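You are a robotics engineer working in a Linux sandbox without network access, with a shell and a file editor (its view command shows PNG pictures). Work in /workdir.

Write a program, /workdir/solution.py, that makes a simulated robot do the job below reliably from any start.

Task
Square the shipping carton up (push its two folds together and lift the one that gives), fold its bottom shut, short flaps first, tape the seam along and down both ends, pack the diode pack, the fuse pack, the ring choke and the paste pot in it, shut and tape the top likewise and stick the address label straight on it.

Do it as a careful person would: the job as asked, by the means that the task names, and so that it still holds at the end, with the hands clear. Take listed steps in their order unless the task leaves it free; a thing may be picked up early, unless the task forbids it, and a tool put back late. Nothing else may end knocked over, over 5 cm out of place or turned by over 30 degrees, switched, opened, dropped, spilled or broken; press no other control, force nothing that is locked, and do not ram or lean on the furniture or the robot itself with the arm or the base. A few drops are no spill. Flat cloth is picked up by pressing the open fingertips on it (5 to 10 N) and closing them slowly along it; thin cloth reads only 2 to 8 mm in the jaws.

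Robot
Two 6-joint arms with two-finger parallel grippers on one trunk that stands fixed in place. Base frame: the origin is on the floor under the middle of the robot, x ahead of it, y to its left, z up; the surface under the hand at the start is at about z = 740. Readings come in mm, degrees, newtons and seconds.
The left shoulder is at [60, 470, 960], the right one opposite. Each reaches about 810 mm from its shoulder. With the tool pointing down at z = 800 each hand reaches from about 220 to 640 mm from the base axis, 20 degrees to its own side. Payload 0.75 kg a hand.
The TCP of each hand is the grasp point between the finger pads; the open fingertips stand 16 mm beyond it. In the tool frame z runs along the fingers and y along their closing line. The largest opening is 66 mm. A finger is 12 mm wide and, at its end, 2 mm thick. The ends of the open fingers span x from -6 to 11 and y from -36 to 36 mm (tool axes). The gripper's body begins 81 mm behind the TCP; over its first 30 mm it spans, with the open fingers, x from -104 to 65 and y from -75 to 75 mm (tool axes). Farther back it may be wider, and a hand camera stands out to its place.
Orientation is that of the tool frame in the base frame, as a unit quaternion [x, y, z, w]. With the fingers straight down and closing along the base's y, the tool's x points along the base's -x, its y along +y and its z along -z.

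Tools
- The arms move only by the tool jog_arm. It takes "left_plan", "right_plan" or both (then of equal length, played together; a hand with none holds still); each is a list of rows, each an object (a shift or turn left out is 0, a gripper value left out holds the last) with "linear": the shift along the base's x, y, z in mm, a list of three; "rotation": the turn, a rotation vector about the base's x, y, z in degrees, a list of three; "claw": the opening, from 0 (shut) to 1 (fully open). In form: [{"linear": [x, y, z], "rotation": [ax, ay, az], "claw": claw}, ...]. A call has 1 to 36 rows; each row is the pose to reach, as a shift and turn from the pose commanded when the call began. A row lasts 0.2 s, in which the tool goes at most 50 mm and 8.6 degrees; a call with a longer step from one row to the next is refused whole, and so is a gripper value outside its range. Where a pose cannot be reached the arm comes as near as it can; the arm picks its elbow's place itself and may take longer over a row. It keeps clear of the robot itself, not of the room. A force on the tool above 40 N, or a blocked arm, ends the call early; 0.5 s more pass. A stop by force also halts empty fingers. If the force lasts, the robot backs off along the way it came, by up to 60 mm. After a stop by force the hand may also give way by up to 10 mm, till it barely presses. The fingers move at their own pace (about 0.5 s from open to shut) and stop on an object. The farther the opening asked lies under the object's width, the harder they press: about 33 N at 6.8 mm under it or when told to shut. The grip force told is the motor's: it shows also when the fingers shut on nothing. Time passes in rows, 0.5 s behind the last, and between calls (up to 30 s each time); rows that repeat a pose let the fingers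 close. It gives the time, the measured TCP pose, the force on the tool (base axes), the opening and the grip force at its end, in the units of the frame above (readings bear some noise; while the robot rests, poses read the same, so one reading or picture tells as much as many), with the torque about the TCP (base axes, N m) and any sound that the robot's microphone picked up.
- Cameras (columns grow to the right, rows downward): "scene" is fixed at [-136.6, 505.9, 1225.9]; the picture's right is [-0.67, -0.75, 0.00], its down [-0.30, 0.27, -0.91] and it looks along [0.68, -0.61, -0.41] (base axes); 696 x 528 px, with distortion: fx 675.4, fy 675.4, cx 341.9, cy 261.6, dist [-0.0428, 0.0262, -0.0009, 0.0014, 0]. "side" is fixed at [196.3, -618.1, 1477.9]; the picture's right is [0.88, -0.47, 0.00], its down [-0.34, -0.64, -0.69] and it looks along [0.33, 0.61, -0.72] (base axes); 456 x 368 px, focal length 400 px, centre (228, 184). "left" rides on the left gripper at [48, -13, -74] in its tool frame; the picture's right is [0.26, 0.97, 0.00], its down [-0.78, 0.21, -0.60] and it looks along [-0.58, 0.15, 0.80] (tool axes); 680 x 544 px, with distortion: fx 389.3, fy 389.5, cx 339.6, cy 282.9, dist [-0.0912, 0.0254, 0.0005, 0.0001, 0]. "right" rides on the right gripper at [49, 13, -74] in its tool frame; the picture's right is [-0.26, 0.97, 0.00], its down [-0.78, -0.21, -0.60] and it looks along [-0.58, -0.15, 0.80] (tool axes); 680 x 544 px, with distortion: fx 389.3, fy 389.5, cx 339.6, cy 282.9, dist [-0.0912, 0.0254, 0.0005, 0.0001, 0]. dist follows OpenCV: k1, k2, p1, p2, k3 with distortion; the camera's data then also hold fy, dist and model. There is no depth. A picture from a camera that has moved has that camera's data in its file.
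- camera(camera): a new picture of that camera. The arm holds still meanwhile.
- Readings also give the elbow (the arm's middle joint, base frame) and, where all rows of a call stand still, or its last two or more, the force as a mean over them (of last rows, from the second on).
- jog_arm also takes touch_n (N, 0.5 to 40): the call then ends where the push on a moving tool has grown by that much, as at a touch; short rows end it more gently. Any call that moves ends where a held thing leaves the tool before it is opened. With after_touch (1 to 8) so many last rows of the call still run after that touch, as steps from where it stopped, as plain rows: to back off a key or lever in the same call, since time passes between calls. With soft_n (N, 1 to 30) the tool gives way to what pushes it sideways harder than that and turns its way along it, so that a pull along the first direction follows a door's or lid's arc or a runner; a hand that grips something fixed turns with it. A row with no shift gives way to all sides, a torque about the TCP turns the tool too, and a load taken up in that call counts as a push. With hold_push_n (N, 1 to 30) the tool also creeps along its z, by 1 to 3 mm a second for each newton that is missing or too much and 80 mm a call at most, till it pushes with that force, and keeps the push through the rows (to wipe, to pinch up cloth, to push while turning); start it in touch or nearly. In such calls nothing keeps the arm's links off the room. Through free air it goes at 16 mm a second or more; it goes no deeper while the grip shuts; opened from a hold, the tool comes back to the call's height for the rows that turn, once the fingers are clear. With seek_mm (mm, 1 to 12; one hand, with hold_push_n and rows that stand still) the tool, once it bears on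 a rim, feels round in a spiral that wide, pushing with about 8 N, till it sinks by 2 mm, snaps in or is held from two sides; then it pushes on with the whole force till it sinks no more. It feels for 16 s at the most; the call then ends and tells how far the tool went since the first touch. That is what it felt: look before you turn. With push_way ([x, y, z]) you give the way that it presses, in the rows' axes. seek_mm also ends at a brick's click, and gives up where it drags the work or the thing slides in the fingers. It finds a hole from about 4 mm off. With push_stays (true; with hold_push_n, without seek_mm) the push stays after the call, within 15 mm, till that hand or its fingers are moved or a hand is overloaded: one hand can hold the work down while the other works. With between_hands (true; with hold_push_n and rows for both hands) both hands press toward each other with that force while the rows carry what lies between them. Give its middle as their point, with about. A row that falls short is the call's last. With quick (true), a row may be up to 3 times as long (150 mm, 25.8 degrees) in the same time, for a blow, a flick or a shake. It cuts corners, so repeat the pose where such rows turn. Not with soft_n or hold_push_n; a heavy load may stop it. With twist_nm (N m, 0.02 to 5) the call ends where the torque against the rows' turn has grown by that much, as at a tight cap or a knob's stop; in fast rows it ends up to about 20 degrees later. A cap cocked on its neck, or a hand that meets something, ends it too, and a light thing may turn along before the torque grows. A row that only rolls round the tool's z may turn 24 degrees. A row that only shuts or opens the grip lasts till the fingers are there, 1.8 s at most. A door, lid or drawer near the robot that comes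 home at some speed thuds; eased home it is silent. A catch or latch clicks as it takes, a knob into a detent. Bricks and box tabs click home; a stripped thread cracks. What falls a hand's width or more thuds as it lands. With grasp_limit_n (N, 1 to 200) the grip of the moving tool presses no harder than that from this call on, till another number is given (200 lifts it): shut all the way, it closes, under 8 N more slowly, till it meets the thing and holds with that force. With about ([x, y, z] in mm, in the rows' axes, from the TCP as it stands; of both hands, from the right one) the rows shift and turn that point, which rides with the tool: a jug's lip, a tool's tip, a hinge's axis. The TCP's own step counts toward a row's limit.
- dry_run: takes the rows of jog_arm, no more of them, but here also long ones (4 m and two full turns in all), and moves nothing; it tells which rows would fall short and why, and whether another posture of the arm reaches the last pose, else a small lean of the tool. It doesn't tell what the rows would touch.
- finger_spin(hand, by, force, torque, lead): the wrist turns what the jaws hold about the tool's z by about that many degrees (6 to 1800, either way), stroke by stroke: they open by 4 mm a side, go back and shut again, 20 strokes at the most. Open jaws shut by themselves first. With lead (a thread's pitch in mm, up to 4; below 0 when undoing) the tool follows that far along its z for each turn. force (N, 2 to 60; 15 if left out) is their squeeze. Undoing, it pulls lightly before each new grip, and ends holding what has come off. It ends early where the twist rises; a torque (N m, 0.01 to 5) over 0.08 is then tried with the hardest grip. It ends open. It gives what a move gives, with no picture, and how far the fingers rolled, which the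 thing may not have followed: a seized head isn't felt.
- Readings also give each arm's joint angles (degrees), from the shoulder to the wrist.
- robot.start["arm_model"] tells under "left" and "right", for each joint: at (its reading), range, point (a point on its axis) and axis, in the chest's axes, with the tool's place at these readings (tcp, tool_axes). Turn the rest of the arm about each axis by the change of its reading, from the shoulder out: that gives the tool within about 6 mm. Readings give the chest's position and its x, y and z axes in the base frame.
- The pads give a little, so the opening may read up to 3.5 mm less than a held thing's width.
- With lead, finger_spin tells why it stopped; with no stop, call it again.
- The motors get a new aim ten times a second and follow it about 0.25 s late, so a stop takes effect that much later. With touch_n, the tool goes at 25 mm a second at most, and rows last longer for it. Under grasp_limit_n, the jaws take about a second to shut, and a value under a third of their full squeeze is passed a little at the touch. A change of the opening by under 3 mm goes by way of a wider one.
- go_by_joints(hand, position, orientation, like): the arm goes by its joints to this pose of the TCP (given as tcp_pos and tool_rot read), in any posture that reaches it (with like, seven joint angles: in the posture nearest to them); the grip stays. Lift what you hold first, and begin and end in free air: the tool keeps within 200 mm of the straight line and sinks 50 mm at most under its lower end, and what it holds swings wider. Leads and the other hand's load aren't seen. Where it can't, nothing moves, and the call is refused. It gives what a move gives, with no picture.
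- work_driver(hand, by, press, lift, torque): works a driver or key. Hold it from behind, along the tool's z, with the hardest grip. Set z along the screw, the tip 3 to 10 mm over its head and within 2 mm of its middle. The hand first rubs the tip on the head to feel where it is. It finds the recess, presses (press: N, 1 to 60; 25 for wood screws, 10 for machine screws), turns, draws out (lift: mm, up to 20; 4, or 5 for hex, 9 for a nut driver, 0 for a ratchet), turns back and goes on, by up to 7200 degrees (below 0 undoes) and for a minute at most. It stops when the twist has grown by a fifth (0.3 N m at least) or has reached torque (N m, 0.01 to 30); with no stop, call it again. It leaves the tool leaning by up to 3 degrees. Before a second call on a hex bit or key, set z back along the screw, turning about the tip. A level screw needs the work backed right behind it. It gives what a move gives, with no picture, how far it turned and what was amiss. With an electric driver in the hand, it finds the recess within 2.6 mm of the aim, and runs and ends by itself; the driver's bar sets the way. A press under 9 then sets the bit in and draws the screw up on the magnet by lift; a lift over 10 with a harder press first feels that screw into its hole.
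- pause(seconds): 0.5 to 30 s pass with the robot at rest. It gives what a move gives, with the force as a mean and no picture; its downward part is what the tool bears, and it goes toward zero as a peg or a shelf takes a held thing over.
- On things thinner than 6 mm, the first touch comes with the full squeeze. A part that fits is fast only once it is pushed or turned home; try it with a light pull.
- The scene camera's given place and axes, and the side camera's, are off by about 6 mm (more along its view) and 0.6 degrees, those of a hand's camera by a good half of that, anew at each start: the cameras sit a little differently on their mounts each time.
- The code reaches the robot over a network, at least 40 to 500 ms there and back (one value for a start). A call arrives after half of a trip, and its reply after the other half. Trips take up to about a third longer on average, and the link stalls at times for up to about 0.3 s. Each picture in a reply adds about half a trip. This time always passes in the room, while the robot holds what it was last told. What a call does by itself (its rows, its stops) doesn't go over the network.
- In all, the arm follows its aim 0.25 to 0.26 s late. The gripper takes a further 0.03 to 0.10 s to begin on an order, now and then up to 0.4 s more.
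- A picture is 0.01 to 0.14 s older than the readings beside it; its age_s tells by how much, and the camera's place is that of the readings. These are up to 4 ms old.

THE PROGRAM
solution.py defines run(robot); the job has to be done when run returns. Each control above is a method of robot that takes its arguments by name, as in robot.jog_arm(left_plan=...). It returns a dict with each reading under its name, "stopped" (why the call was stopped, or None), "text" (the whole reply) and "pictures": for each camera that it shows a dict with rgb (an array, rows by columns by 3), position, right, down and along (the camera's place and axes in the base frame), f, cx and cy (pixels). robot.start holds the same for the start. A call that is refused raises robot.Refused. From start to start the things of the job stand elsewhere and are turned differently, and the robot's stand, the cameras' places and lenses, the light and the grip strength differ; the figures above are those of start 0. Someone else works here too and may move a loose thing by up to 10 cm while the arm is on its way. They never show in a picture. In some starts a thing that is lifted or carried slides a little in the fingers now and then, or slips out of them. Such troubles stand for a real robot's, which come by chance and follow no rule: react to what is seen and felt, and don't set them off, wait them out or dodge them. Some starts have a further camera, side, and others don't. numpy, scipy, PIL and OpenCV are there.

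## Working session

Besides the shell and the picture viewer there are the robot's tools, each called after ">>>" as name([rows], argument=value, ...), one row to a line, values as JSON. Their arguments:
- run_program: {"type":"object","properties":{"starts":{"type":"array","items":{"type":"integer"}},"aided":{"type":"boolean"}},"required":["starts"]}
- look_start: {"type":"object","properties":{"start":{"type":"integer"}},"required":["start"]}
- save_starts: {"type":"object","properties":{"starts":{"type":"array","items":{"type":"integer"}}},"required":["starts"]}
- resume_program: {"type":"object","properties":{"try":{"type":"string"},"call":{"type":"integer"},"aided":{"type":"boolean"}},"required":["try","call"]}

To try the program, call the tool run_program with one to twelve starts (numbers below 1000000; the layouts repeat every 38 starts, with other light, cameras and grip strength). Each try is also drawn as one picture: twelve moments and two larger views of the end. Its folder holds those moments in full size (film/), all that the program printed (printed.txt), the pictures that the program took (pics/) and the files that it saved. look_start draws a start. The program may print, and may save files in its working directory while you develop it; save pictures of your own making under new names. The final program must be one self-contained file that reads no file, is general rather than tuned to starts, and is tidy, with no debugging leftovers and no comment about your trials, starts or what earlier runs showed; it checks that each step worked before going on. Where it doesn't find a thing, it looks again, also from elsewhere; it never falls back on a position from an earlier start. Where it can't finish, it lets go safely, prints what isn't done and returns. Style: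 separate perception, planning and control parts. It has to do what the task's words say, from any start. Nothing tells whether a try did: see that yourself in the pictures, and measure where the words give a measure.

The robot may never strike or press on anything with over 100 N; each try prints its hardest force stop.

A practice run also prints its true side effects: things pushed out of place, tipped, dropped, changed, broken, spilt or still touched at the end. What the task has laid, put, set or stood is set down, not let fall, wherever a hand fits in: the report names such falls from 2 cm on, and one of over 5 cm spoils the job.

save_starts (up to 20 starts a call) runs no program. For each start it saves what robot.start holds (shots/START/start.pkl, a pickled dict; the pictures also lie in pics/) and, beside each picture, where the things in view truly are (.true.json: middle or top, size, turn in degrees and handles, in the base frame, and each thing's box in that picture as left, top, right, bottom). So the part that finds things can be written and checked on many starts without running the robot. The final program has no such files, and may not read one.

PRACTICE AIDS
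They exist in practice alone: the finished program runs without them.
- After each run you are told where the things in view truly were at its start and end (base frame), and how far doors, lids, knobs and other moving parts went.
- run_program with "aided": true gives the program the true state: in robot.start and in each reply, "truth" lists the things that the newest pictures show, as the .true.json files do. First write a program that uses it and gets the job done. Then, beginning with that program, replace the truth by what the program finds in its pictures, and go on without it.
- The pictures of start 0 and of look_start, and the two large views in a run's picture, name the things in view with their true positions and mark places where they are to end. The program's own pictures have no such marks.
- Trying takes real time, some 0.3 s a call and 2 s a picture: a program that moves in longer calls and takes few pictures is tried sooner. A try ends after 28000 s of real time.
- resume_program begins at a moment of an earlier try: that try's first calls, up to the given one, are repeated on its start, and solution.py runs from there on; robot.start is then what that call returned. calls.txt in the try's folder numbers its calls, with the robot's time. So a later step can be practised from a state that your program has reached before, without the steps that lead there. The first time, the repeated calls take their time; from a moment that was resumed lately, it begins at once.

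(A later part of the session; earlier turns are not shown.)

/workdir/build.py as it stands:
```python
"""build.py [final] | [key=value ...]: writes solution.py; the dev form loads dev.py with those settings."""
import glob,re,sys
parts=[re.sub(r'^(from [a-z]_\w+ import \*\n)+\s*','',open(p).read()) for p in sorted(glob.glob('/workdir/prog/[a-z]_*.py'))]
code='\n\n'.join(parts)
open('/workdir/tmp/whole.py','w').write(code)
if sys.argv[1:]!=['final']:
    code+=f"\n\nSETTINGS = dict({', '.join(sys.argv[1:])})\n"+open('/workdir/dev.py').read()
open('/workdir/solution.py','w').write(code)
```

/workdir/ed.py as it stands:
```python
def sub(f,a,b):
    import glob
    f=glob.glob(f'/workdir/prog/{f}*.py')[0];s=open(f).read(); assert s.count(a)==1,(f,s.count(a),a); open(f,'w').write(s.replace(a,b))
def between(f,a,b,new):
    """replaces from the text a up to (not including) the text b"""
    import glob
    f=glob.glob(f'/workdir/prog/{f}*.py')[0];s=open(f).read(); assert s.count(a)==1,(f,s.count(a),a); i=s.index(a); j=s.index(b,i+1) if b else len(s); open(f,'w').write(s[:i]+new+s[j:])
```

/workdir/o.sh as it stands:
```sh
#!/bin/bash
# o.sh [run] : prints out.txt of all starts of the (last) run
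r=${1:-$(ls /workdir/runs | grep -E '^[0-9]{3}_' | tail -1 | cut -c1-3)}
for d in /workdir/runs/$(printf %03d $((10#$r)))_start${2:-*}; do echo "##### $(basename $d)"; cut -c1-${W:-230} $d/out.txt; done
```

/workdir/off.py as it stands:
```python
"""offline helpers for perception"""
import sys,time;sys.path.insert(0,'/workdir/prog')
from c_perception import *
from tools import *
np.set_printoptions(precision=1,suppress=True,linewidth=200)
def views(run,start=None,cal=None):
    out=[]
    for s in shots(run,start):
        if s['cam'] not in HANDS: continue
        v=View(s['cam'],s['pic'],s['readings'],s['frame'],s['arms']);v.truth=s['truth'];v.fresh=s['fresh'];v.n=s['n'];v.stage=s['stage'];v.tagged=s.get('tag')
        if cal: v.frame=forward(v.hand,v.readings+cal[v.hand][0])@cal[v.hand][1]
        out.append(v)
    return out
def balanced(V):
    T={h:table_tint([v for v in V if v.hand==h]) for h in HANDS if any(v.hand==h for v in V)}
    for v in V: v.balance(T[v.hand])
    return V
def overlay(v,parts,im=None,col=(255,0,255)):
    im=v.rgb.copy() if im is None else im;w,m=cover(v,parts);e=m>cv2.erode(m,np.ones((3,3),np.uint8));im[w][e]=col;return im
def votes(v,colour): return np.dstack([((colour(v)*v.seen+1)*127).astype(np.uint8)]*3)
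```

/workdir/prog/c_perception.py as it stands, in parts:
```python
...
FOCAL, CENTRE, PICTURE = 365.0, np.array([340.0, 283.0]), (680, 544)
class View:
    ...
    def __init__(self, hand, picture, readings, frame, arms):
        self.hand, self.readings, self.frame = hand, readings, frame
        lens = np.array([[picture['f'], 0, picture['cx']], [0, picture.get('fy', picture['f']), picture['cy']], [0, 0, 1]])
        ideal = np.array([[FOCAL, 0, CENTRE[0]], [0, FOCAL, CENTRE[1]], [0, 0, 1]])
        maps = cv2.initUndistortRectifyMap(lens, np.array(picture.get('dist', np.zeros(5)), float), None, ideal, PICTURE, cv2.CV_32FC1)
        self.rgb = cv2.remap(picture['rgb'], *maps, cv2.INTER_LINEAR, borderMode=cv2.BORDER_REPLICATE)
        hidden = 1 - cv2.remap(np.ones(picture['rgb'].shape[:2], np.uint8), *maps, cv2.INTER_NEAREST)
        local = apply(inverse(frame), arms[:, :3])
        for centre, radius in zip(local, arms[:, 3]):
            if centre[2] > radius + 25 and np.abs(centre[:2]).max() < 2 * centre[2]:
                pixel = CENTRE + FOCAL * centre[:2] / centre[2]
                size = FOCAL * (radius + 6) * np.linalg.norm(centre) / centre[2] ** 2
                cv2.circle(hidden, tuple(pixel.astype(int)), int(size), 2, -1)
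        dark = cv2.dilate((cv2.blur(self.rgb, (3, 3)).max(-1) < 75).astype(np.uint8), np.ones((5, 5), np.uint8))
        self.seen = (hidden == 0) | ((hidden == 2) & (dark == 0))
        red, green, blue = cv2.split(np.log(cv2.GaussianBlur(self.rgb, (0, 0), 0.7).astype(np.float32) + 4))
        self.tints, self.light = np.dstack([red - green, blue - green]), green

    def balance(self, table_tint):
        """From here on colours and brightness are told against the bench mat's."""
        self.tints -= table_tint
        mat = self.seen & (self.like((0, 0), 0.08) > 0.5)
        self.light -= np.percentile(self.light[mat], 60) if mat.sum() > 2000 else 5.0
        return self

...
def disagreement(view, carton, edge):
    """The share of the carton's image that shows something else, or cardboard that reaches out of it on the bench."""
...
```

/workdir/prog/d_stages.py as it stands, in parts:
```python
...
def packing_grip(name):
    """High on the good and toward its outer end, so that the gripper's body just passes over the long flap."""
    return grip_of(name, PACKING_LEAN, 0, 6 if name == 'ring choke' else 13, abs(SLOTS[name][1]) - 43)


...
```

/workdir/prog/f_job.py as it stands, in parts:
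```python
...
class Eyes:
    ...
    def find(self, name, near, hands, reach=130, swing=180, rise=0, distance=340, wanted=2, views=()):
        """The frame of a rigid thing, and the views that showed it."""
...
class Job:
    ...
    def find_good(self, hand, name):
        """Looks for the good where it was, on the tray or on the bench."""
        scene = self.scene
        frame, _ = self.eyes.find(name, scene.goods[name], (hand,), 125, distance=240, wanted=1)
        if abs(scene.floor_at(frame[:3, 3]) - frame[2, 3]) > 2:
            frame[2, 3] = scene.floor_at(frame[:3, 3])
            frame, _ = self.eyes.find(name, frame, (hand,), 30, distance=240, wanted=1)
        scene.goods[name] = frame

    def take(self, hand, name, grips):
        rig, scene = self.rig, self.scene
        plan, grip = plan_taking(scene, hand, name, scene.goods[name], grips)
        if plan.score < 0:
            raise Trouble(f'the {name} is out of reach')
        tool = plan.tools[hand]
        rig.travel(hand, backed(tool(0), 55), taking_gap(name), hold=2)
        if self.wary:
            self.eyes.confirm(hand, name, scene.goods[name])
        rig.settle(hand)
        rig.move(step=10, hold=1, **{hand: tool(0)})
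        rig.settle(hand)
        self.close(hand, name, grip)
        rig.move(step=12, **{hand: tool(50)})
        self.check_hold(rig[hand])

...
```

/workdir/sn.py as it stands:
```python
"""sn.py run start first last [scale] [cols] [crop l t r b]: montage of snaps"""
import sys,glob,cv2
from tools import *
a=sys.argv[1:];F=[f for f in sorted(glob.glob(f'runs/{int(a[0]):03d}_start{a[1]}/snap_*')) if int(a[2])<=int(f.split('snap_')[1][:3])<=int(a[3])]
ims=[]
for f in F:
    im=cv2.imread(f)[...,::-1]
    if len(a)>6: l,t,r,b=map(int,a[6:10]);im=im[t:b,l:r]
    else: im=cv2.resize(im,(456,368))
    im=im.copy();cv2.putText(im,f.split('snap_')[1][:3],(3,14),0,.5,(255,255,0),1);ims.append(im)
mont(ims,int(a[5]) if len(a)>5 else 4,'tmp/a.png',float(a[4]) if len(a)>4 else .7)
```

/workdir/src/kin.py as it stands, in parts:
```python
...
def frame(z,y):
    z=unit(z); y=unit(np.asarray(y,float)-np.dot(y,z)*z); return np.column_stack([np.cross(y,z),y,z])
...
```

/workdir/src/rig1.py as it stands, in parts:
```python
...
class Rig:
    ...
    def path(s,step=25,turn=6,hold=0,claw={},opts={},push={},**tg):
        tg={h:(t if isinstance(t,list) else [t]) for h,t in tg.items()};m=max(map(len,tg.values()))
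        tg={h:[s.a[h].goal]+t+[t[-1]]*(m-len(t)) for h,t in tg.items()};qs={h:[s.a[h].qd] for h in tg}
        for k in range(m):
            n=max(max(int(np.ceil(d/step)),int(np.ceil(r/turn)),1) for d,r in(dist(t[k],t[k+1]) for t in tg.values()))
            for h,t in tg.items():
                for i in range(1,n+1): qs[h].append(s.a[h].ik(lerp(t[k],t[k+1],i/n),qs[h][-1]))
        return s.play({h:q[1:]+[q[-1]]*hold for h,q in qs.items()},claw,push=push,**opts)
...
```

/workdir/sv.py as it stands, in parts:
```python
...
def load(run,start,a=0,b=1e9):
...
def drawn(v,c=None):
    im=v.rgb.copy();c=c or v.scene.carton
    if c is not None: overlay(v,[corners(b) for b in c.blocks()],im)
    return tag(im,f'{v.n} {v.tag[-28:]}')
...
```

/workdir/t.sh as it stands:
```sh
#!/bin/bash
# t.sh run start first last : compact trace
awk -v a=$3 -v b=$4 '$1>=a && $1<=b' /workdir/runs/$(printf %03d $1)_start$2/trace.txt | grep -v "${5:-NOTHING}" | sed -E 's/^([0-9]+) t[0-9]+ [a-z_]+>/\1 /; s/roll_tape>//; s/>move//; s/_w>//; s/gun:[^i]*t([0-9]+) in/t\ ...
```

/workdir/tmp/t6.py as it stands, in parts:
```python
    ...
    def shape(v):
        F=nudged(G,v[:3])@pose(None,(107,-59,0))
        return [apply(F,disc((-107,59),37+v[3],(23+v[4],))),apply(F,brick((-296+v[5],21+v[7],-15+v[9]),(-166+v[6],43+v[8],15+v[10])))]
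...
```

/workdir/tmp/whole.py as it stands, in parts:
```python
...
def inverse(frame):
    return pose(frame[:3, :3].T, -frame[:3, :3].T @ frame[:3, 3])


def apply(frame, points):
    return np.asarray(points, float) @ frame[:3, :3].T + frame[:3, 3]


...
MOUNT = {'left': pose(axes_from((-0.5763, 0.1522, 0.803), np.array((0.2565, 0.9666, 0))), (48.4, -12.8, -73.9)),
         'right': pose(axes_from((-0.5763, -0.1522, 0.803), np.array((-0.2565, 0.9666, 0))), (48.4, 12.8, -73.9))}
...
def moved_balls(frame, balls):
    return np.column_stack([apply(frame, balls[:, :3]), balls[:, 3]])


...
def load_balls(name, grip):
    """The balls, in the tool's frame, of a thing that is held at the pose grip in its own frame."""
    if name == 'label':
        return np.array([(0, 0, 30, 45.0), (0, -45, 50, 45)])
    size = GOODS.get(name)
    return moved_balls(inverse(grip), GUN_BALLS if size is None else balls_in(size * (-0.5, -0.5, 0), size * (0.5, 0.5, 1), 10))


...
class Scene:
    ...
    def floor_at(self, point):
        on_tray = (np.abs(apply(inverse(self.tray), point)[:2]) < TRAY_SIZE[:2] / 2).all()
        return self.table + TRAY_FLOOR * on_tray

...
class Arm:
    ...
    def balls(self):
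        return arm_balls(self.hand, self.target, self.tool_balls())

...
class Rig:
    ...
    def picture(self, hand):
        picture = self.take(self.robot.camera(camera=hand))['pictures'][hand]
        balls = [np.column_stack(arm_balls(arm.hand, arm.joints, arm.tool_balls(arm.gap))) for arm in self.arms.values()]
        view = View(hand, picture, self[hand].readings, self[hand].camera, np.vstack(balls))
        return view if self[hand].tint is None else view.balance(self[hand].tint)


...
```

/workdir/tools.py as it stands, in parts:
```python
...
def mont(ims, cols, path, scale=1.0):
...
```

>>> resume_program(try="062_start0", call=286, aided=true)

```text
start 0: the program ran to its end; ended at 863 s after 74 calls; force stops 0; side effects: none; picture: runs/063_start0/film.png
truly, at the start (base frame, mm): shipping carton middle [476.0, -103.0, 742.0], turned -80.0 degrees; diode pack middle [593.0, 246.0, 759.0], turned -83.0 degrees; shipping carton inside top [437.0, -110.0, 813.0], turned -80.0 degrees; fuse pack middle [604.0, 150.0, 760.0], turned -83.0 degrees; ring choke middle [517.0, 240.0, 756.0], turned -83.0 degrees; paste pot middle [528.0, 146.0, 760.0], turned -83.0 degrees; address label middle [344.0, 214.0, 815.0], turned -93.0 degrees; label feeder middle [370.0, 213.0, 777.0], turned -93.0 degrees; shipping carton left bottom flap middle [395.0, -87.0, 748.0], turned to 0.0 degrees (shut 90.0, open 0.0); shipping carton front bottom flap middle [396.0, -117.0, 742.0], turned to 0.0 degrees (shut 90.0, open 0.0); shipping carton left wall middle [471.0, -74.0, 748.0], turned to 2.0 degrees (shut 90.0, open 0.0); shipping carton back bottom flap middle [419.0, -255.0, 751.0], turned to 0.0 degrees (shut 90.0, open 0.0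); goods tray middle [560.0, 200.0, 746.0], turned -83.0 degrees; shipping carton left top flap middle [548.0, -61.0, 748.0], turned to 0.0 degrees (shut 90.0, open 0.0); shipping carton right bottom flap middle [428.0, -284.0, 744.0], turned to -0.0 degrees (shut 90.0, open 0.0); shipping carton back wall middle [499.0, -241.0, 751.0], turned to 178.0 degrees (shut 90.0, open 0.0)
truly, at the end (base frame, mm): shipping carton middle [421.0, -230.0, 843.0], turned 81.0 degrees; diode pack middle [593.0, 246.0, 759.0], turned -83.0 degrees; fuse pack middle [604.0, 150.0, 760.0], turned -83.0 degrees; ring choke middle [517.0, 240.0, 756.0], turned -83.0 degrees; paste pot middle [528.0, 146.0, 760.0], turned -83.0 degrees; address label middle [344.0, 214.0, 815.0], turned -93.0 degrees; shipping carton left top flap middle [355.0, -147.0, 945.0], turned to 0.0 degrees (shut 90.0, open 0.0); shipping carton left wall middle [432.0, -159.0, 945.0], turned to 89.9 degrees (shut 90.0, open 0.0); shipping carton front top flap middle [340.0, -216.0, 843.0], turned to 1.4 degrees (shut 90.0, open 0.0); shipping carton back top flap middle [363.0, -76.0, 844.0], turned to 1.4 degrees (shut 90.0, open 0.0); shipping carton back wall middle [443.0, -88.0, 844.0], turned to 90.1 degrees (shut 90.0, open 0.0); shipping carton left bottom flap middle [475.0, -166.0, 910.0], turned to 86.8 degrees (shut 90.0, open 0.0); shipping carton back bottom flap middle [506.0, -126.0, 844.0], turned to 51.3 degrees (shut 90.0, open 0.0); shipping carton front bottom flap middle [492.0, -213.0, 844.0], turned to 51.2 degrees (shut 90.0, open 0.0); label feeder middle [370.0, 213.0, 777.0], turned -93.0 degrees; shipping carton right top flap middle [355.0, -147.0, 743.0], turned to 1.3 degrees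 (shut 90.0, open 0.0)
truly, parts that move: shipping carton left bottom flap turns from 90 (shut) to 0 (open) degrees: 0 at the start, 0 to 90 on the way, 86.8 at the end; shipping carton front bottom flap turns from 90 (shut) to 0 (open) degrees: 0 at the start, 0 to 90.3 on the way, 51.2 at the end; shipping carton left wall turns from 90 (shut) to 0 (open) degrees: 2 at the start, 2 to 92.6 on the way, 89.9 at the end; shipping carton back bottom flap turns from 90 (shut) to 0 (open) degrees: 0 at the start, 0 to 90.4 on the way, 51.3 at the end; shipping carton left top flap turns from 90 (shut) to 0 (open) degrees: 0 at the start, 0 to 0 on the way, 0 at the end; shipping carton right bottom flap turns from 90 (shut) to 0 (open) degrees: -0 at the start, -0 to 90 on the way, 86.8 at the end; shipping carton back wall turns from 90 (shut) to 0 (open) degrees: 178 at the start, 87.4 to 178 on the way, 90.1 at the end; shipping carton back top flap turns from 90 (shut) to 0 (open) degrees: 1.9 at the start, -0.3 to 8.7 on the way, 1.4 at the end
```

```bash
cd /workdir && ./o.sh 63 0; ./t.sh 63 0 286 400 settle; python sn.py 63 0 0 999 0.55 6
```

```text
##### 063_start0
== 8 turning the carton over call 286 t717 real 0
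286   carry [ 410. -147.] 0
310   see mine[ 410 -219  844]y-0 sk90 up[90 90 90 90] -> mine[ 399 -223  856]y-9 sk90 up[90 90 90 90] | true bbf=52 fbf=52 c[ 393 -230  856]y-11t90
310   carry [ 410. -152.] -9
336   see mine[ 399 -223  844]y-9 sk90 up[90 90 90 90] -> mine[ 424 -227  844]y-9 sk90 up[90 90 90 90] | true bbf=51 fbf=51 c[ 419 -234  843]y80t90
336   carry [ 434. -156.] 171
360   see mine[ 424 -227  789]y171 sk90 up[90 90 90 90] -> mine[ 425 -222  844]y-8 sk90 up[90 90 90 90] | true bbf=51 fbf=51 c[ 421 -230  843]y81t90
360 FAILED ("Trouble('the carton did not turn over')", ['turn_over'])
== end call 360 t0 real 282 cpu 29
287 carry>approach>travel |l [325 -34 816] e[-1 -2 1] F[0 -2 4] g0.0/26 bbf=53 fbf=53 c[410 -243 856]y-3t90 
288 carry>approach>travel |r [317 -269 803] e[-4 -3 -6] F[3 0 4] g0.0/26 bbf=53 fbf=53 c[410 -243 856]y-3t90 
291 carry>approach |l [326 -49 793] e[-1 0 2] F[-6 8 4] g0.0/26 |r [331 -243 792] e[1 0 -1] F[-4 -2 6] g0.0/25 bbf=53 fbf=53 c[410 -243 856]y-3t90 
293 carry |l [325 -68 790] e[-1 1 -1] F[-6 10 3] g0.0/25 |r [330 -224 789] e[-1 0 -4] F[-4 -4 0] g0.0/26 bbf=53 fbf=53 c[409 -234 856]y-6t90 
295 carry>stay |r [330 -222 789] e[0 1 -4] F[-3 -6 0] g0.0/25 |l [326 -69 790] e[0 0 -1] F[-4 13 4] g0.0/25 bbf=52 btf=2 fbf=52 ftf=2 c[410 -230 856]y-4t90 
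296 carry |l [296 -73 882] e[-11 -4 -3] F[1 -2 -7] g0.0/26 |r [307 -216 888] e[-2 6 3] F[0 1 -7] g0.0/26 bbf=52 fbf=52 c[393 -230 856]y-11t90 
298 carry |l [303 -75 937] e[-12 -6 -3] F[-1 0 -5] g0.0/26 |r [312 -214 942] e[-3 9 2] F[-7 -1 1] g0.0/26 bbf=52 fbf=52 c[393 -230 856]y-11t90 
300 carry |l [334 -76 931] e[-14 -6 0] F[-7 10 1] g0.0/26 |r [342 -214 929] e[-4 9 0] F[-8 -1 3] g0.0/26 bbf=52 fbf=52 c[393 -230 856]y-11t90 
302 carry |l [334 -76 924] e[-14 -7 1] F[1 0 4] g0.0/26 |r [342 -214 923] e[-4 9 2] F[1 0 3] g0.0/26 bbf=52 fbf=52 c[393 -230 856]y-11t90 
304 carry |l [349 -50 919] e[1 0 -6] F[9 -13 -3] g0.0/26 |r [347 -243 924] e[0 1 0] F[10 0 -5] g0.0/26 bbf=52 fbf=52 c[393 -230 856]y-11t90 
306 carry>leave |l [348 -31 943] e[-1 2 -6] F[8 -11 -1] g0.0/26 |r [365 -267 932] e[2 0 -1] F[-8 0 2] g0.0/26 bbf=52 fbf=52 c[393 -230 856]y-11t90 
307 see>see_carton>look>travel |l [321 33 1092] e[-1 1 -4] F[6 -8 0] g65.7/0 bbf=52 fbf=52 c[393 -230 856]y-11t90 
309 see>see_carton>look>travel |r [274 -275 1098] e[0 -1 -2] F[2 1 -1] g65.6/0 bbf=52 fbf=52 c[393 -230 856]y-11t90 
311 carry>approach>travel |l [343 -21 811] e[0 1 -1] F[-7 7 4] g0.1/26 bbf=52 fbf=52 c[393 -230 856]y-11t90 
312 carry>approach>travel |r [302 -256 806] e[-6 0 -4] F[0 0 -1] g0.0/25 bbf=52 fbf=52 c[393 -230 856]y-11t90 
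315 carry>approach |l [341 -43 792] e[1 -1 1] F[-5 8 4] g0.1/26 |r [319 -233 792] e[3 1 0] F[-4 -2 4] g0.0/25 bbf=52 fbf=52 c[393 -230 856]y-11t90 
319 carry |l [336 -61 791] e[-1 1 0] F[-6 8 4] g0.1/26 |r [323 -213 794] e[3 1 2] F[-4 -4 4] g0.0/25 bbf=52 fbf=52 c[393 -229 856]y-11t90 
321 carry>stay |r [324 -213 793] e[4 1 2] F[-3 -7 2] g0.0/25 |l [338 -62 790] e[1 0 -1] F[-3 11 2] g0.1/25 bbf=52 btf=3 fbf=52 c[394 -228 856]y-11t90 
322 carry |l [313 -59 879] e[-4 0 -6] F[5 0 -6] g0.1/25 |r [302 -208 889] e[4 2 4] F[-1 -4 -6] g0.0/26 bbf=52 btf=4 fbf=52 ftf=3 c[394 -227 901]y-13t94 
324 carry |l [320 -61 933] e[-5 -1 -7] F[0 6 -6] g0.1/26 |r [308 -209 942] e[4 2 3] F[-7 -6 1] g0.0/25 bbf=52 btf=6 fbf=52 ftf=4 c[352 -229 860]y-161t95 
326 carry |l [348 -72 930] e[-10 -6 0] F[-6 13 0] g0.1/26 |r [337 -212 933] e[2 5 3] F[-8 -4 2] g0.0/24 bbf=51 btf=8 fbf=51 ftf=6 c[414 -233 849]y174t90 
328 carry |l [348 -71 923] e[-11 -5 0] F[2 2 4] g0.1/26 |r [339 -212 925] e[4 5 3] F[1 -4 2] g0.0/25 bbf=51 btf=7 fbf=51 ftf=6 c[422 -231 846]y174t90 
330 carry |l [361 -45 920] e[-1 1 -5] F[10 -13 -2] g0.1/26 |r [334 -234 926] e[3 3 2] F[7 1 -7] g0.0/25 bbf=51 fbf=51 c[419 -234 843]y80t90 
332 carry>leave |l [365 -25 941] e[0 0 -5] F[10 -11 -3] g0.1/26 |r [352 -260 932] e[5 2 3] F[-7 0 3] g0.0/25 bbf=51 fbf=51 c[419 -234 843]y80t90 
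333 see>see_carton>look>travel |l [322 29 1094] e[-1 1 -2] F[8 -9 2] g66.2/0 bbf=51 fbf=51 c[419 -234 843]y80t90 
335 see>see_carton>look>travel |r [276 -276 1105] e[3 1 5] F[2 1 -2] g66.0/0 bbf=51 fbf=51 c[419 -234 843]y80t90 
337 carry>approach>travel |l [388 -29 815] e[0 0 1] F[-7 8 3] g0.1/26 bbf=51 c[419 -234 843]y80t90 
338 carry>approach>travel |r [348 -264 809] e[1 0 0] F[2 0 3] g0.0/25 bbf=51 fbf=51 c[419 -234 843]y80t90 
341 carry>approach |l [384 -51 794] e[0 -1 1] F[-7 9 2] g0.1/26 |r [362 -243 794] e[2 -1 1] F[-2 -3 5] g0.0/25 bbf=51 fbf=51 c[419 -234 843]y80t90 
343 carry |l [382 -71 793] e[1 0 0] F[-8 9 4] g0.1/26 |r [364 -223 792] e[0 -1 0] F[-3 -3 5] g0.0/25 bbf=51 fbf=51 c[419 -234 843]y84t90 
345 carry>stay |r [364 -222 792] e[0 0 -1] F[-6 -10 6] g0.0/25 |l [384 -71 793] e[2 -1 0] F[-7 16 4] g0.1/26 bbf=51 btf=3 fbf=51 ftf=3 c[420 -234 843]y72t90 
346 carry |l [364 -67 841] e[-2 0 -7] F[9 -5 -7] g0.1/26 |r [346 -217 848] e[0 3 1] F[-1 -4 -7] g0.0/25 bbf=51 btf=5 fbf=51 ftf=4 c[417 -233 873]y-179t96 
348 carry |l [367 -70 870] e[-4 -1 -5] F[-5 13 -1] g0.1/26 |r [348 -218 875] e[-1 3 1] F[-8 -6 2] g0.0/25 bbf=51 btf=7 fbf=51 ftf=4 c[424 -237 882]y176t97 
350 carry |l [391 -75 854] e[-4 -2 0] F[-8 15 2] g0.1/26 |r [371 -222 857] e[-1 2 2] F[-8 -6 3] g0.0/25 bbf=56 btf=9 fbf=51 ftf=4 c[447 -243 872]y175t95 
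352 carry |l [391 -75 846] e[-4 -2 0] F[1 5 4] g0.1/26 |r [372 -222 848] e[0 2 1] F[-7 -6 4] g0.0/25 bbf=56 btf=8 fbf=51 ftf=4 c[447 -242 868]y174t94 
354 carry |l [400 -52 843] e[2 0 -6] F[12 -13 -5] g0.1/26 |r [368 -243 847] e[-1 1 -2] F[6 2 -8] g0.0/25 bbf=51 fbf=51 c[421 -230 843]y81t90 
356 carry>leave |l [403 -31 864] e[1 0 -5] F[10 -10 -6] g0.1/26 |r [382 -269 859] e[0 0 0] F[0 1 -5] g0.0/25 bbf=51 fbf=51 c[421 -230 843]y81t90 
357 see>see_carton>look>travel |l [344 13 1043] e[-1 0 -3] F[6 -6 -1] g65.9/0 bbf=51 fbf=51 c[421 -230 843]y81t90 
359 see>see_carton>look>travel |r [293 -276 1046] e[0 0 1] F[5 4 2] g66.0/0 bbf=51 fbf=51 c[421 -230 843]y81t90 
```

View /workdir/tmp/a.png

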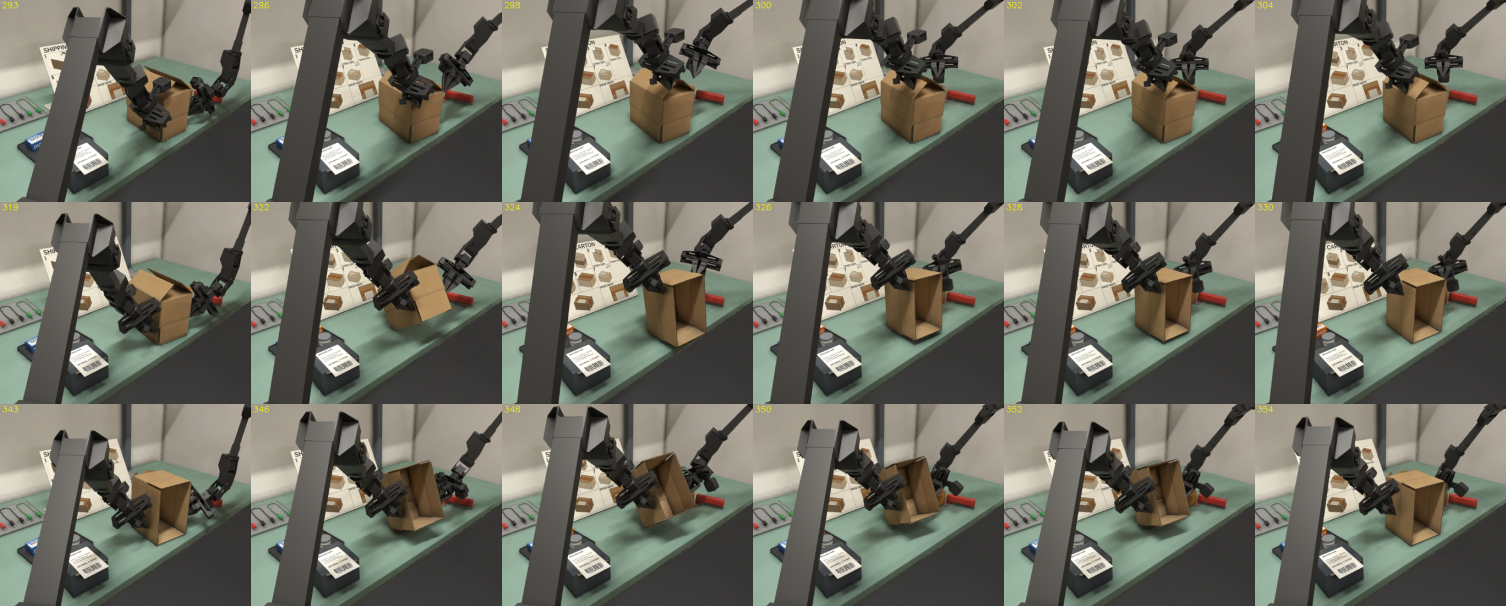

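```bash
cd /workdir; python build.py "resume=(54,7)" once=1 "snap=('carry>move','put_in>move','take>move','set_aside>move')" "cams=('scene',)"
```

```text
(no output)
```

>>> resume_program(try="054_start0", call=213, aided=true)

```text
start 0: the program ran to its end; ended at 888 s after 165 calls; force stops 0; side effects: parcel diodes is still touched; picture: runs/064_start0/film.png
truly, at the start (base frame, mm): shipping carton middle [476.0, -103.0, 742.0], turned -80.0 degrees; diode pack middle [593.0, 246.0, 759.0], turned -83.0 degrees; shipping carton inside top [437.0, -110.0, 813.0], turned -80.0 degrees; fuse pack middle [604.0, 150.0, 760.0], turned -83.0 degrees; ring choke middle [517.0, 240.0, 756.0], turned -83.0 degrees; paste pot middle [528.0, 146.0, 760.0], turned -83.0 degrees; address label middle [344.0, 214.0, 815.0], turned -93.0 degrees; label feeder middle [370.0, 213.0, 777.0], turned -93.0 degrees; shipping carton left bottom flap middle [395.0, -87.0, 748.0], turned to 0.0 degrees (shut 90.0, open 0.0); shipping carton front bottom flap middle [396.0, -117.0, 742.0], turned to 0.0 degrees (shut 90.0, open 0.0); shipping carton left wall middle [471.0, -74.0, 748.0], turned to 2.0 degrees (shut 90.0, open 0.0); shipping carton back bottom flap middle [419.0, -255.0, 751.0], turned to 0.0 degrees (shut 90.0, open 0.0); goods tray middle [560.0, 200.0, 746.0], turned -83.0 degrees; shipping carton left top flap middle [548.0, -61.0, 748.0], turned to 0.0 degrees (shut 90.0, open 0.0); shipping carton right bottom flap middle [428.0, -284.0, 744.0], turned to -0.0 degrees (shut 90.0, open 0.0); shipping carton back wall middle [499.0, -241.0, 751.0], turned to 178.0 degrees (shut 90.0, open 0.0)
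truly, at the end (base frame, mm): shipping carton middle [403.0, -326.0, 787.0], turned 174.0 degrees; diode pack middle [421.0, -242.0, 940.0], turned -95.0 degrees; shipping carton inside top [410.0, -255.0, 748.0], turned 174.0 degrees; fuse pack middle [604.0, 150.0, 760.0], turned -83.0 degrees; ring choke middle [517.0, 240.0, 756.0], turned -83.0 degrees; paste pot middle [528.0, 146.0, 760.0], turned -83.0 degrees; address label middle [344.0, 214.0, 815.0], turned -93.0 degrees; shipping carton back top flap middle [411.0, -184.0, 869.0], turned to 1.2 degrees (shut 90.0, open 0.0); shipping carton left top flap middle [508.0, -265.0, 865.0], turned to -0.0 degrees (shut 90.0, open 0.0); shipping carton front top flap middle [403.0, -327.0, 869.0], turned to -0.3 degrees (shut 90.0, open 0.0); shipping carton right top flap middle [306.0, -245.0, 865.0], turned to 1.1 degrees (shut 90.0, open 0.0); shipping carton back wall middle [411.0, -183.0, 787.0], turned to 92.7 degrees (shut 90.0, open 0.0); shipping carton left wall middle [508.0, -265.0, 787.0], turned to 87.3 degrees (shut 90.0, open 0.0); shipping carton right wall middle [305.0, -244.0, 787.0], turned to 87.3 degrees (shut 90.0, open 0.0); shipping carton back bottom flap middle [407.0, -218.0, 742.0], turned to 90.0 degrees (shut 90.0, open 0.0); shipping carton left bottom flap middle [473.0, -263.0, 746.0], turned to 89.8 degrees (shut 90.0, open 0.0)
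truly, parts that move: shipping carton left bottom flap turns from 90 (shut) to 0 (open) degrees: 0 at the start, 0 to 90 on the way, 89.8 at the end; shipping carton front bottom flap turns from 90 (shut) to 0 (open) degrees: 0 at the start, 0 to 90.3 on the way, 90.1 at the end; shipping carton left wall turns from 90 (shut) to 0 (open) degrees: 2 at the start, 2 to 87.3 on the way, 87.3 at the end; shipping carton back bottom flap turns from 90 (shut) to 0 (open) degrees: 0 at the start, 0 to 90.3 on the way, 90 at the end; shipping carton left top flap turns from 90 (shut) to 0 (open) degrees: 0 at the start, 0 to 0 on the way, -0 at the end; shipping carton right bottom flap turns from 90 (shut) to 0 (open) degrees: -0 at the start, -0 to 90 on the way, 89.8 at the end; shipping carton back wall turns from 90 (shut) to 0 (open) degrees: 178 at the start, 92.7 to 178 on the way, 92.7 at the end; shipping carton back top flap turns from 90 (shut) to 0 (open) degrees: 1.9 at the start, -1.3 to 6.5 on the way, 1.2 at the end
```

```bash
cd /workdir && ./o.sh 64 0; ./t.sh 64 0 286 400 'settle\|see_carton' | cut -c1-200; python sn.py 64 0 0 999 0.5 6
```

```text
##### 064_start0
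== 7 taping the bottom call 213 t558 real 0
225   see mine[ 409 -232  856]y-3 sk90 up[90 90 90 90] -> mine[ 406 -232  856]y-2 sk90 up[90 90 90 90] | true btf=2 c[ 399 -240  856]y-3t90
251 !! ['heard: rip, rip, rip']
252 !! ['heard: rip, rip']
261 !! ['heard: snap']
275   see mine[ 406 -232  856]y-2 sk90 up[90 90 90 90] -> mine[ 410 -236  856]y-2 sk90 up[90 90 92 92] | true  c[ 403 -242  856]y-2t90
== 8 turning the carton over call 275 t0 real 277
275   carry [ 413. -164.] -2
301   see mine[ 410 -236  844]y-2 sk90 up[90 90 90 90] -> mine[ 406 -237  844]y-7 sk90 up[90 90 90 90] | true ftf=2 c[ 401 -246  843]y81t87
301   carry [ 415. -166.] 173
327   see mine[ 406 -237  789]y173 sk90 up[90 90 90 90] -> mine[ 401 -238  789]y175 sk90 up[90 90 90 90] | true  c[ 399 -244  787]y173t90
== 9 packing the diode pack call 327 t0 real 427
327   draw [ 412. -244.] -5
342   see mine[ 406 -315  789]y-5 sk90 up[0 0 0 0] -> mine[ 406 -321  789]y-4 sk90 up[0 0 0 0] | true  c[ 403 -326  787]y174t90
378 FAILED ("Moved('the carton is not where it was seen')", ['pack', 'put_in', 'confirm_carton'])
== end call 378 t0 real 561 cpu 23
286 carry>stay |r [331 -237 794] e[1 0 1] F[0 -6 6] g0.0/23 |l [334 -86 791] e[-1 -2 0] F[0 7 3] g0.0/25 btf=2 c[403 -242 856]y-2t90 
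287 carry |l [312 -85 879] e[-3 -1 -6] F[2 2 -7] g0.0/26 |r [308 -235 888] e[-1 1 3] F[0 -4 -6] g0.0/22 btf=2 ftf=2 c[402 -242 902]y-5t93 
289 carry |l [318 -86 936] e[-5 -2 -4] F[1 2 -7] g0.0/26 |r [315 -236 940] e[0 1 1] F[-8 -4 0] g0.0/23 btf=4 ftf=3 c[361 -242 856]y-177t91 
291 carry |l [351 -89 932] e[-6 -4 2] F[-9 14 0] g0.0/26 |r [345 -237 930] e[-2 1 1] F[-7 -5 1] g0.0/23 btf=6 ftf=3 c[400 -245 851]y167t90 
293 carry |l [353 -90 927] e[-4 -5 4] F[1 2 7] g0.0/25 |r [346 -238 924] e[0 0 3] F[1 -5 5] g0.0/23 btf=6 ftf=3 c[406 -245 848]y82t89 
295 carry |l [361 -65 920] e[3 1 -5] F[8 -10 -5] g0.0/26 |r [346 -259 925] e[0 -1 1] F[8 2 -5] g0.0/23 ftf=2 c[401 -246 843]y81t87 
297 carry>leave |l [360 -43 943] e[1 1 -3] F[9 -10 -3] g0.0/26 |r [362 -285 933] e[0 -3 0] F[-8 1 2] g0.0/23 ftf=2 c[401 -246 843]y81t87 
302 carry>approach>travel |l [364 -40 813] e[-1 1 -1] F[-3 4 3] g0.0/25 c[401 -246 843]y81t87 
303 carry>approach>travel |r [330 -280 804] e[-2 -1 -1] F[3 0 4] g0.0/25 ftf=2 c[401 -246 843]y81t87 
306 carry>approach |l [361 -63 794] e[-1 -1 1] F[-7 9 4] g0.0/26 |r [345 -253 792] e[1 1 0] F[-3 -1 5] g0.0/24 ftf=2 c[401 -246 843]y81t87 
310 carry |l [361 -81 792] e[2 1 -1] F[-7 9 4] g0.0/26 |r [347 -235 795] e[1 -1 2] F[-2 -1 -5] g0.0/25 ftf=2 c[401 -246 843]y82t87 
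312 carry>stay |r [347 -234 795] e[1 0 2] F[-4 -5 -6] g0.0/25 |l [361 -83 792] e[1 0 0] F[2 4 2] g0.0/26 btf=2 ftf=2 c[400 -246 843]y79t87 
313 carry |l [341 -80 843] e[-3 0 -5] F[9 -5 -7] g0.0/26 |r [327 -232 849] e[-1 0 3] F[-2 -2 -7] g0.0/25 btf=2 ftf=2 c[398 -246 854]y170t90 
315 carry |l [343 -83 870] e[-6 -2 -5] F[-4 9 -2] g0.0/26 |r [330 -232 874] e[-1 0 0] F[-7 -4 2] g0.0/25 btf=5 ftf=2 c[368 -248 814]y173t98 
317 carry |l [368 -89 861] e[-5 -4 7] F[-8 14 6] g0.0/26 |r [354 -236 856] e[-1 -1 1] F[-7 -7 4] g0.0/25 btf=6 ftf=4 c[398 -248 795]y174t93 
319 carry |l [371 -89 852] e[-3 -4 6] F[0 4 6] g0.0/26 |r [355 -237 848] e[1 -2 1] F[-5 -7 6] g0.0/25 btf=5 ftf=5 c[400 -245 787]y174t90 
321 carry |l [377 -62 844] e[0 2 -4] F[11 -13 -4] g0.0/26 |r [351 -256 852] e[-1 -1 3] F[6 1 -7] g0.0/25 c[399 -244 787]y173t90 
323 carry>leave |l [378 -43 866] e[-1 0 -4] F[9 -11 -6] g0.0/26 |r [363 -284 859] e[2 -2 2] F[-1 2 -6] g0.0/24 c[399 -244 787]y173t90 
328 fetch_good>bring>draw>rest>travel |l [330 372 998] e[3 0 1] F[8 -2 2] g65.9/0 c[399 -244 787]y173t90 
329 fetch_good>bring>draw>approach>travel |r [398 -236 919] e[0 1 0] F[-7 -4 0] g29.8/0 c[399 -244 787]y173t90 
331 fetch_good>bring>draw>approach |r [396 -238 874] e[-2 -1 0] F[1 2 4] g29.8/0 c[399 -244 787]y173t90 
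334 fetch_good>bring>draw>stay |r [397 -238 873] e[-1 -1 0] F[6 3 0] g2.0/33 c[399 -246 787]y174t90 
335 fetch_good>bring>draw |r [402 -316 876] e[0 -1 0] F[9 4 -2] g2.0/33 c[403 -325 790]y174t91 
336 fetch_good>bring>draw |r [402 -318 875] e[-1 -3 1] F[-1 0 2] g2.0/32 c[403 -326 789]y174t90 
337 fetch_good>bring>draw>stay |r [402 -318 875] e[-1 -3 1] F[-1 1 1] g26.2/0 c[403 -326 787]y174t90 
338 fetch_good>bring>draw>leave |r [403 -318 921] e[0 -3 2] F[1 1 -6] g26.2/0 c[403 -326 787]y174t90 
343 fetch_good>rest>travel |r [326 -372 997] e[0 0 -1] F[-6 -2 -2] g65.9/0 c[403 -326 787]y174t90 
344 fetch_good>find_good>find>look>travel |l [550 277 879] e[1 3 3] F[0 0 2] g65.9/0 c[403 -326 787]y174t90 
346 fetch_good>find_good>find>look>travel |l [550 277 882] e[2 3 4] F[-7 3 -2] g65.9/0 c[403 -326 787]y174t90 
348 fetch_good>take>travel |l [588 270 807] e[1 0 1] F[-8 2 3] g65.9/0 c[403 -326 787]y174t90 
350 fetch_good>take |l [589 252 752] e[-1 -1 -2] F[-12 5 4] g65.9/0 c[403 -326 787]y174t90 
355 fetch_good>take>close>stay |l [589 250 754] e[0 -2 1] F[-2 1 0] g43.4/33 c[403 -326 787]y174t90 
356 fetch_good>take |l [587 251 797] e[-3 -1 -6] F[2 0 -7] g43.4/33 c[403 -326 787]y174t90 diode pack:[590 246 803]y-84t0 intool[-4 2 12]
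358 fetch_good>set_aside>travel |l [347 -24 794] e[-4 -1 -4] F[7 -14 -6] g43.4/33 c[403 -326 787]y174t90 diode pack:[343 -26 800]y-62t0 intool[1 -4 10]
359 fetch_good>set_aside |l [349 -24 750] e[-2 -1 4] F[1 1 3] g43.4/32 c[403 -326 787]y174t90 diode pack:[345 -26 756]y-61t0 intool[1 -4 10]
361 fetch_good>set_aside>stay |l [350 -24 750] e[-1 -1 3] F[0 0 4] g65.2/0 c[403 -326 787]y174t90 diode pack:[345 -26 754]y-61t0 intool[2 -5 12]
362 fetch_good>set_aside>leave |l [341 -9 799] e[-2 -1 0] F[7 -12 -6] g65.2/0 c[403 -326 787]y174t90 
363 fetch_good>rest>travel |l [327 370 1000] e[1 -2 2] F[7 -3 1] g65.2/0 c[403 -326 787]y174t90 
364 fetch_good>find_good>find>look>travel |r [327 -58 869] e[1 0 -1] F[-6 -8 0] g65.9/0 c[403 -326 787]y174t90 
366 fetch_good>take>travel |r [347 -26 800] e[-2 -2 -1] F[-4 -4 3] g65.9/0 c[403 -326 787]y174t90 
371 fetch_good>take |r [335 1 754] e[0 1 1] F[-5 -7 4] g65.9/0 c[403 -326 787]y174t90 
374 fetch_good>take>close>stay |r [335 1 754] e[0 1 0] F[1 1 2] g43.3/32 c[403 -326 787]y174t90 
375 fetch_good>take |r [334 -1 798] e[-1 0 -5] F[1 1 -8] g43.3/33 c[403 -326 787]y174t90 diode pack:[345 -28 799]y-62t1 intool[28 4 1]
377 put_in>travel |r [427 -212 935] e[-1 -1 -3] F[10 6 -2] g43.3/32 c[403 -326 787]y174t90 diode pack:[422 -242 940]y-95t13 intool[30 2 1]
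```

View /workdir/tmp/a.png

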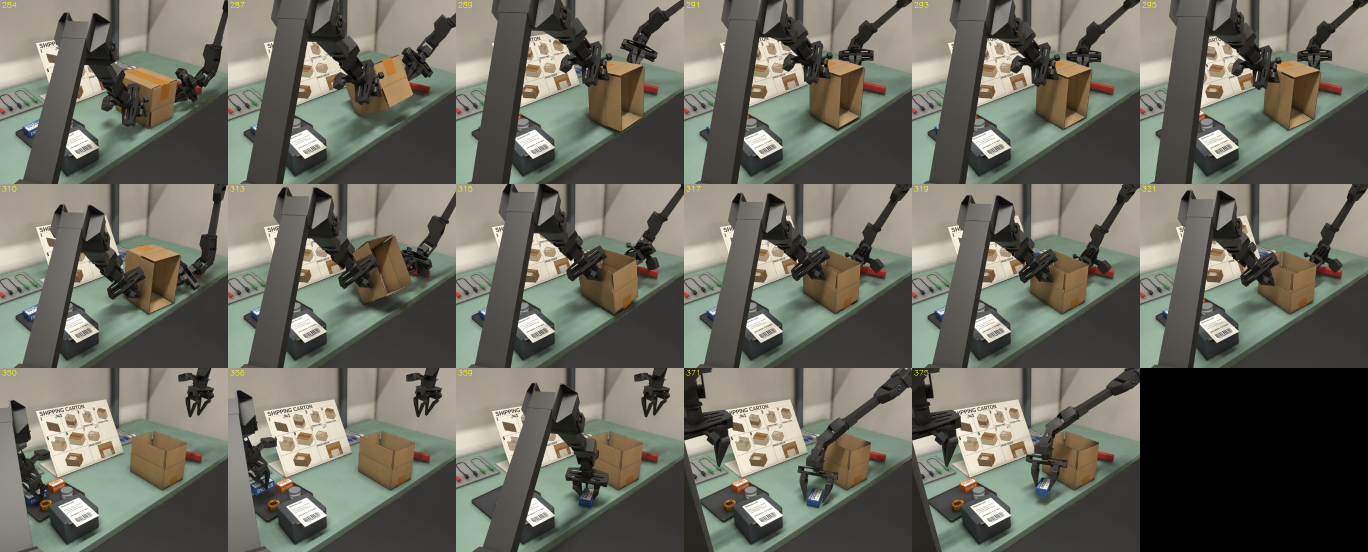

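```bash
cd /workdir && python - <<'E'
from ed import *
between('c_',"        hidden = 1 - cv2.remap(np.ones(","        red, green, blue =","""        inside = cv2.remap(np.ones(picture['rgb'].shape[:2], np.uint8), *maps, cv2.INTER_NEAREST)
        dark = cv2.dilate((cv2.blur(self.rgb, (3, 3)).max(-1) < 75).astype(np.uint8), np.ones((5, 5), np.uint8))
        self.seen = inside > (dark & self.covered(arms))
""")
sub('c_',"""    def balance(self, table_tint):""","""    def covered(self, balls):
        \"\"\"The mask of the pixels in front of which the balls lie.\"\"\"
        mask = np.zeros(PICTURE[::-1], np.uint8)
        for centre, radius in zip(apply(inverse(self.frame), balls[:, :3]), balls[:, 3]):
            if centre[2] > radius + 25 and np.abs(centre[:2]).max() < 2 * centre[2]:
                pixel = CENTRE + FOCAL * centre[:2] / centre[2]
                cv2.circle(mask, tuple(pixel.astype(int)), int(FOCAL * (radius + 6) * np.linalg.norm(centre) / centre[2] ** 2), 1, -1)
        return mask

    def balance(self, table_tint):""")
sub('e_',"""        return view if self[hand].tint""","""        view.seen &= view.covered(np.vstack([moved_balls(arm.tool, arm.load) for arm in self.arms.values()])) == 0
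        return view if self[hand].tint""")
E
cat > tmp/m.py <<'E'
import sys; sys.path.insert(0,'/workdir')
from sv import *
from d_stages import *
V=load(64,0,345,378);v=V[-1]
c=v.scene.carton
tool=v.frame@inverse(MOUNT['right'])
v.seen&=v.covered(moved_balls(tool,load_balls('diode pack',packing_grip('diode pack'))))==0
print(disagreement(v,c,v.scene.edge))
mont([drawn(v) for v in V]+[votes(v,board_colour)],4,'tmp/a.png',.5)
E
python tmp/m.py
```

```text
0.0
```

View /workdir/tmp/a.png

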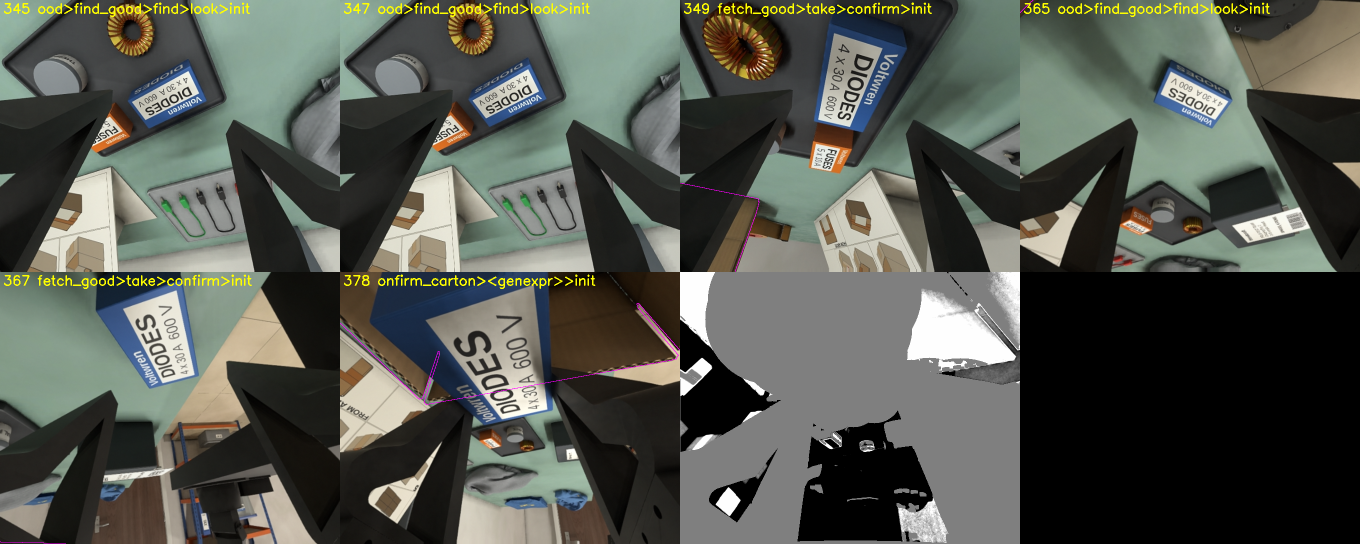

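```bash
cd /workdir && python - <<'E'
from ed import *
between('f_',"        frame, _ = self.eyes.find(name, scene.goods[name], (hand,), 125","    def take(self, hand","""        frame = scene.goods[name]
        for reach in (125, 30):
            frame[2, 3] = scene.floor_at(frame[:3, 3])
            frame, _ = self.eyes.find(name, frame, (hand,), reach, distance=240, wanted=1)
            if scene.floor_at(frame[:3, 3]) == frame[2, 3]:
                break
        scene.goods[name] = frame

""")
E
python build.py "resume=(64,9)" once=1 "snap=('put_in>move',)" "cams=('scene',)"
```

```text
(no output)
```

>>> resume_program(try="064_start0", call=327, aided=true)

```text
start 0: the program ran to its end; ended at 807 s after 3 calls; force stops 0; side effects: none; picture: runs/065_start0/film.png
truly, at the start (base frame, mm): shipping carton middle [476.0, -103.0, 742.0], turned -80.0 degrees; diode pack middle [593.0, 246.0, 759.0], turned -83.0 degrees; shipping carton inside top [437.0, -110.0, 813.0], turned -80.0 degrees; fuse pack middle [604.0, 150.0, 760.0], turned -83.0 degrees; ring choke middle [517.0, 240.0, 756.0], turned -83.0 degrees; paste pot middle [528.0, 146.0, 760.0], turned -83.0 degrees; address label middle [344.0, 214.0, 815.0], turned -93.0 degrees; label feeder middle [370.0, 213.0, 777.0], turned -93.0 degrees; shipping carton left bottom flap middle [395.0, -87.0, 748.0], turned to 0.0 degrees (shut 90.0, open 0.0); shipping carton front bottom flap middle [396.0, -117.0, 742.0], turned to 0.0 degrees (shut 90.0, open 0.0); shipping carton left wall middle [471.0, -74.0, 748.0], turned to 2.0 degrees (shut 90.0, open 0.0); shipping carton back bottom flap middle [419.0, -255.0, 751.0], turned to 0.0 degrees (shut 90.0, open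 0.0); goods tray middle [560.0, 200.0, 746.0], turned -83.0 degrees; shipping carton left top flap middle [548.0, -61.0, 748.0], turned to 0.0 degrees (shut 90.0, open 0.0); shipping carton right bottom flap middle [428.0, -284.0, 744.0], turned to -0.0 degrees (shut 90.0, open 0.0); shipping carton back wall middle [499.0, -241.0, 751.0], turned to 178.0 degrees (shut 90.0, open 0.0)
truly, at the end (base frame, mm): shipping carton middle [350.0, -213.0, 843.0], turned 120.0 degrees; diode pack middle [593.0, 246.0, 759.0], turned -83.0 degrees; fuse pack middle [604.0, 150.0, 760.0], turned -83.0 degrees; ring choke middle [517.0, 240.0, 756.0], turned -83.0 degrees; paste pot middle [528.0, 146.0, 760.0], turned -83.0 degrees; address label middle [344.0, 214.0, 815.0], turned -93.0 degrees; shipping carton left wall middle [317.0, -155.0, 945.0], turned to 87.2 degrees (shut 90.0, open 0.0); shipping carton left bottom flap middle [353.0, -134.0, 910.0], turned to 89.8 degrees (shut 90.0, open 0.0); shipping carton front bottom flap middle [372.0, -160.0, 845.0], turned to 90.2 degrees (shut 90.0, open 0.0); shipping carton front top flap middle [280.0, -253.0, 843.0], turned to 1.4 degrees (shut 90.0, open 0.0); shipping carton left top flap middle [250.0, -194.0, 945.0], turned to 0.0 degrees (shut 90.0, open 0.0); shipping carton back bottom flap middle [336.0, -97.0, 842.0], turned to 90.1 degrees (shut 90.0, open 0.0); shipping carton right bottom flap middle [348.0, -126.0, 777.0], turned to 89.8 degrees (shut 90.0, open 0.0); shipping carton back wall middle [279.0, -89.0, 844.0], turned to 92.8 degrees (shut 90.0, open 0.0); shipping carton right wall middle [312.0, -147.0, 742.0], turned to 87.2 degrees (shut 90.0, open 0.0); shipping carton back top flap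 middle [209.0, -130.0, 844.0], turned to 1.5 degrees (shut 90.0, open 0.0)
truly, parts that move: shipping carton left bottom flap turns from 90 (shut) to 0 (open) degrees: 0 at the start, 0 to 90 on the way, 89.8 at the end; shipping carton front bottom flap turns from 90 (shut) to 0 (open) degrees: 0 at the start, 0 to 90.3 on the way, 90.2 at the end; shipping carton left wall turns from 90 (shut) to 0 (open) degrees: 2 at the start, 2 to 87.3 on the way, 87.2 at the end; shipping carton back bottom flap turns from 90 (shut) to 0 (open) degrees: 0 at the start, 0 to 90.3 on the way, 90.1 at the end; shipping carton left top flap turns from 90 (shut) to 0 (open) degrees: 0 at the start, 0 to 0 on the way, 0 at the end; shipping carton right bottom flap turns from 90 (shut) to 0 (open) degrees: -0 at the start, -0 to 90 on the way, 89.8 at the end; shipping carton back wall turns from 90 (shut) to 0 (open) degrees: 178 at the start, 92.7 to 178 on the way, 92.8 at the end; shipping carton back top flap turns from 90 (shut) to 0 (open) degrees: 1.9 at the start, -1.5 to 5.7 on the way, 1.5 at the end
```

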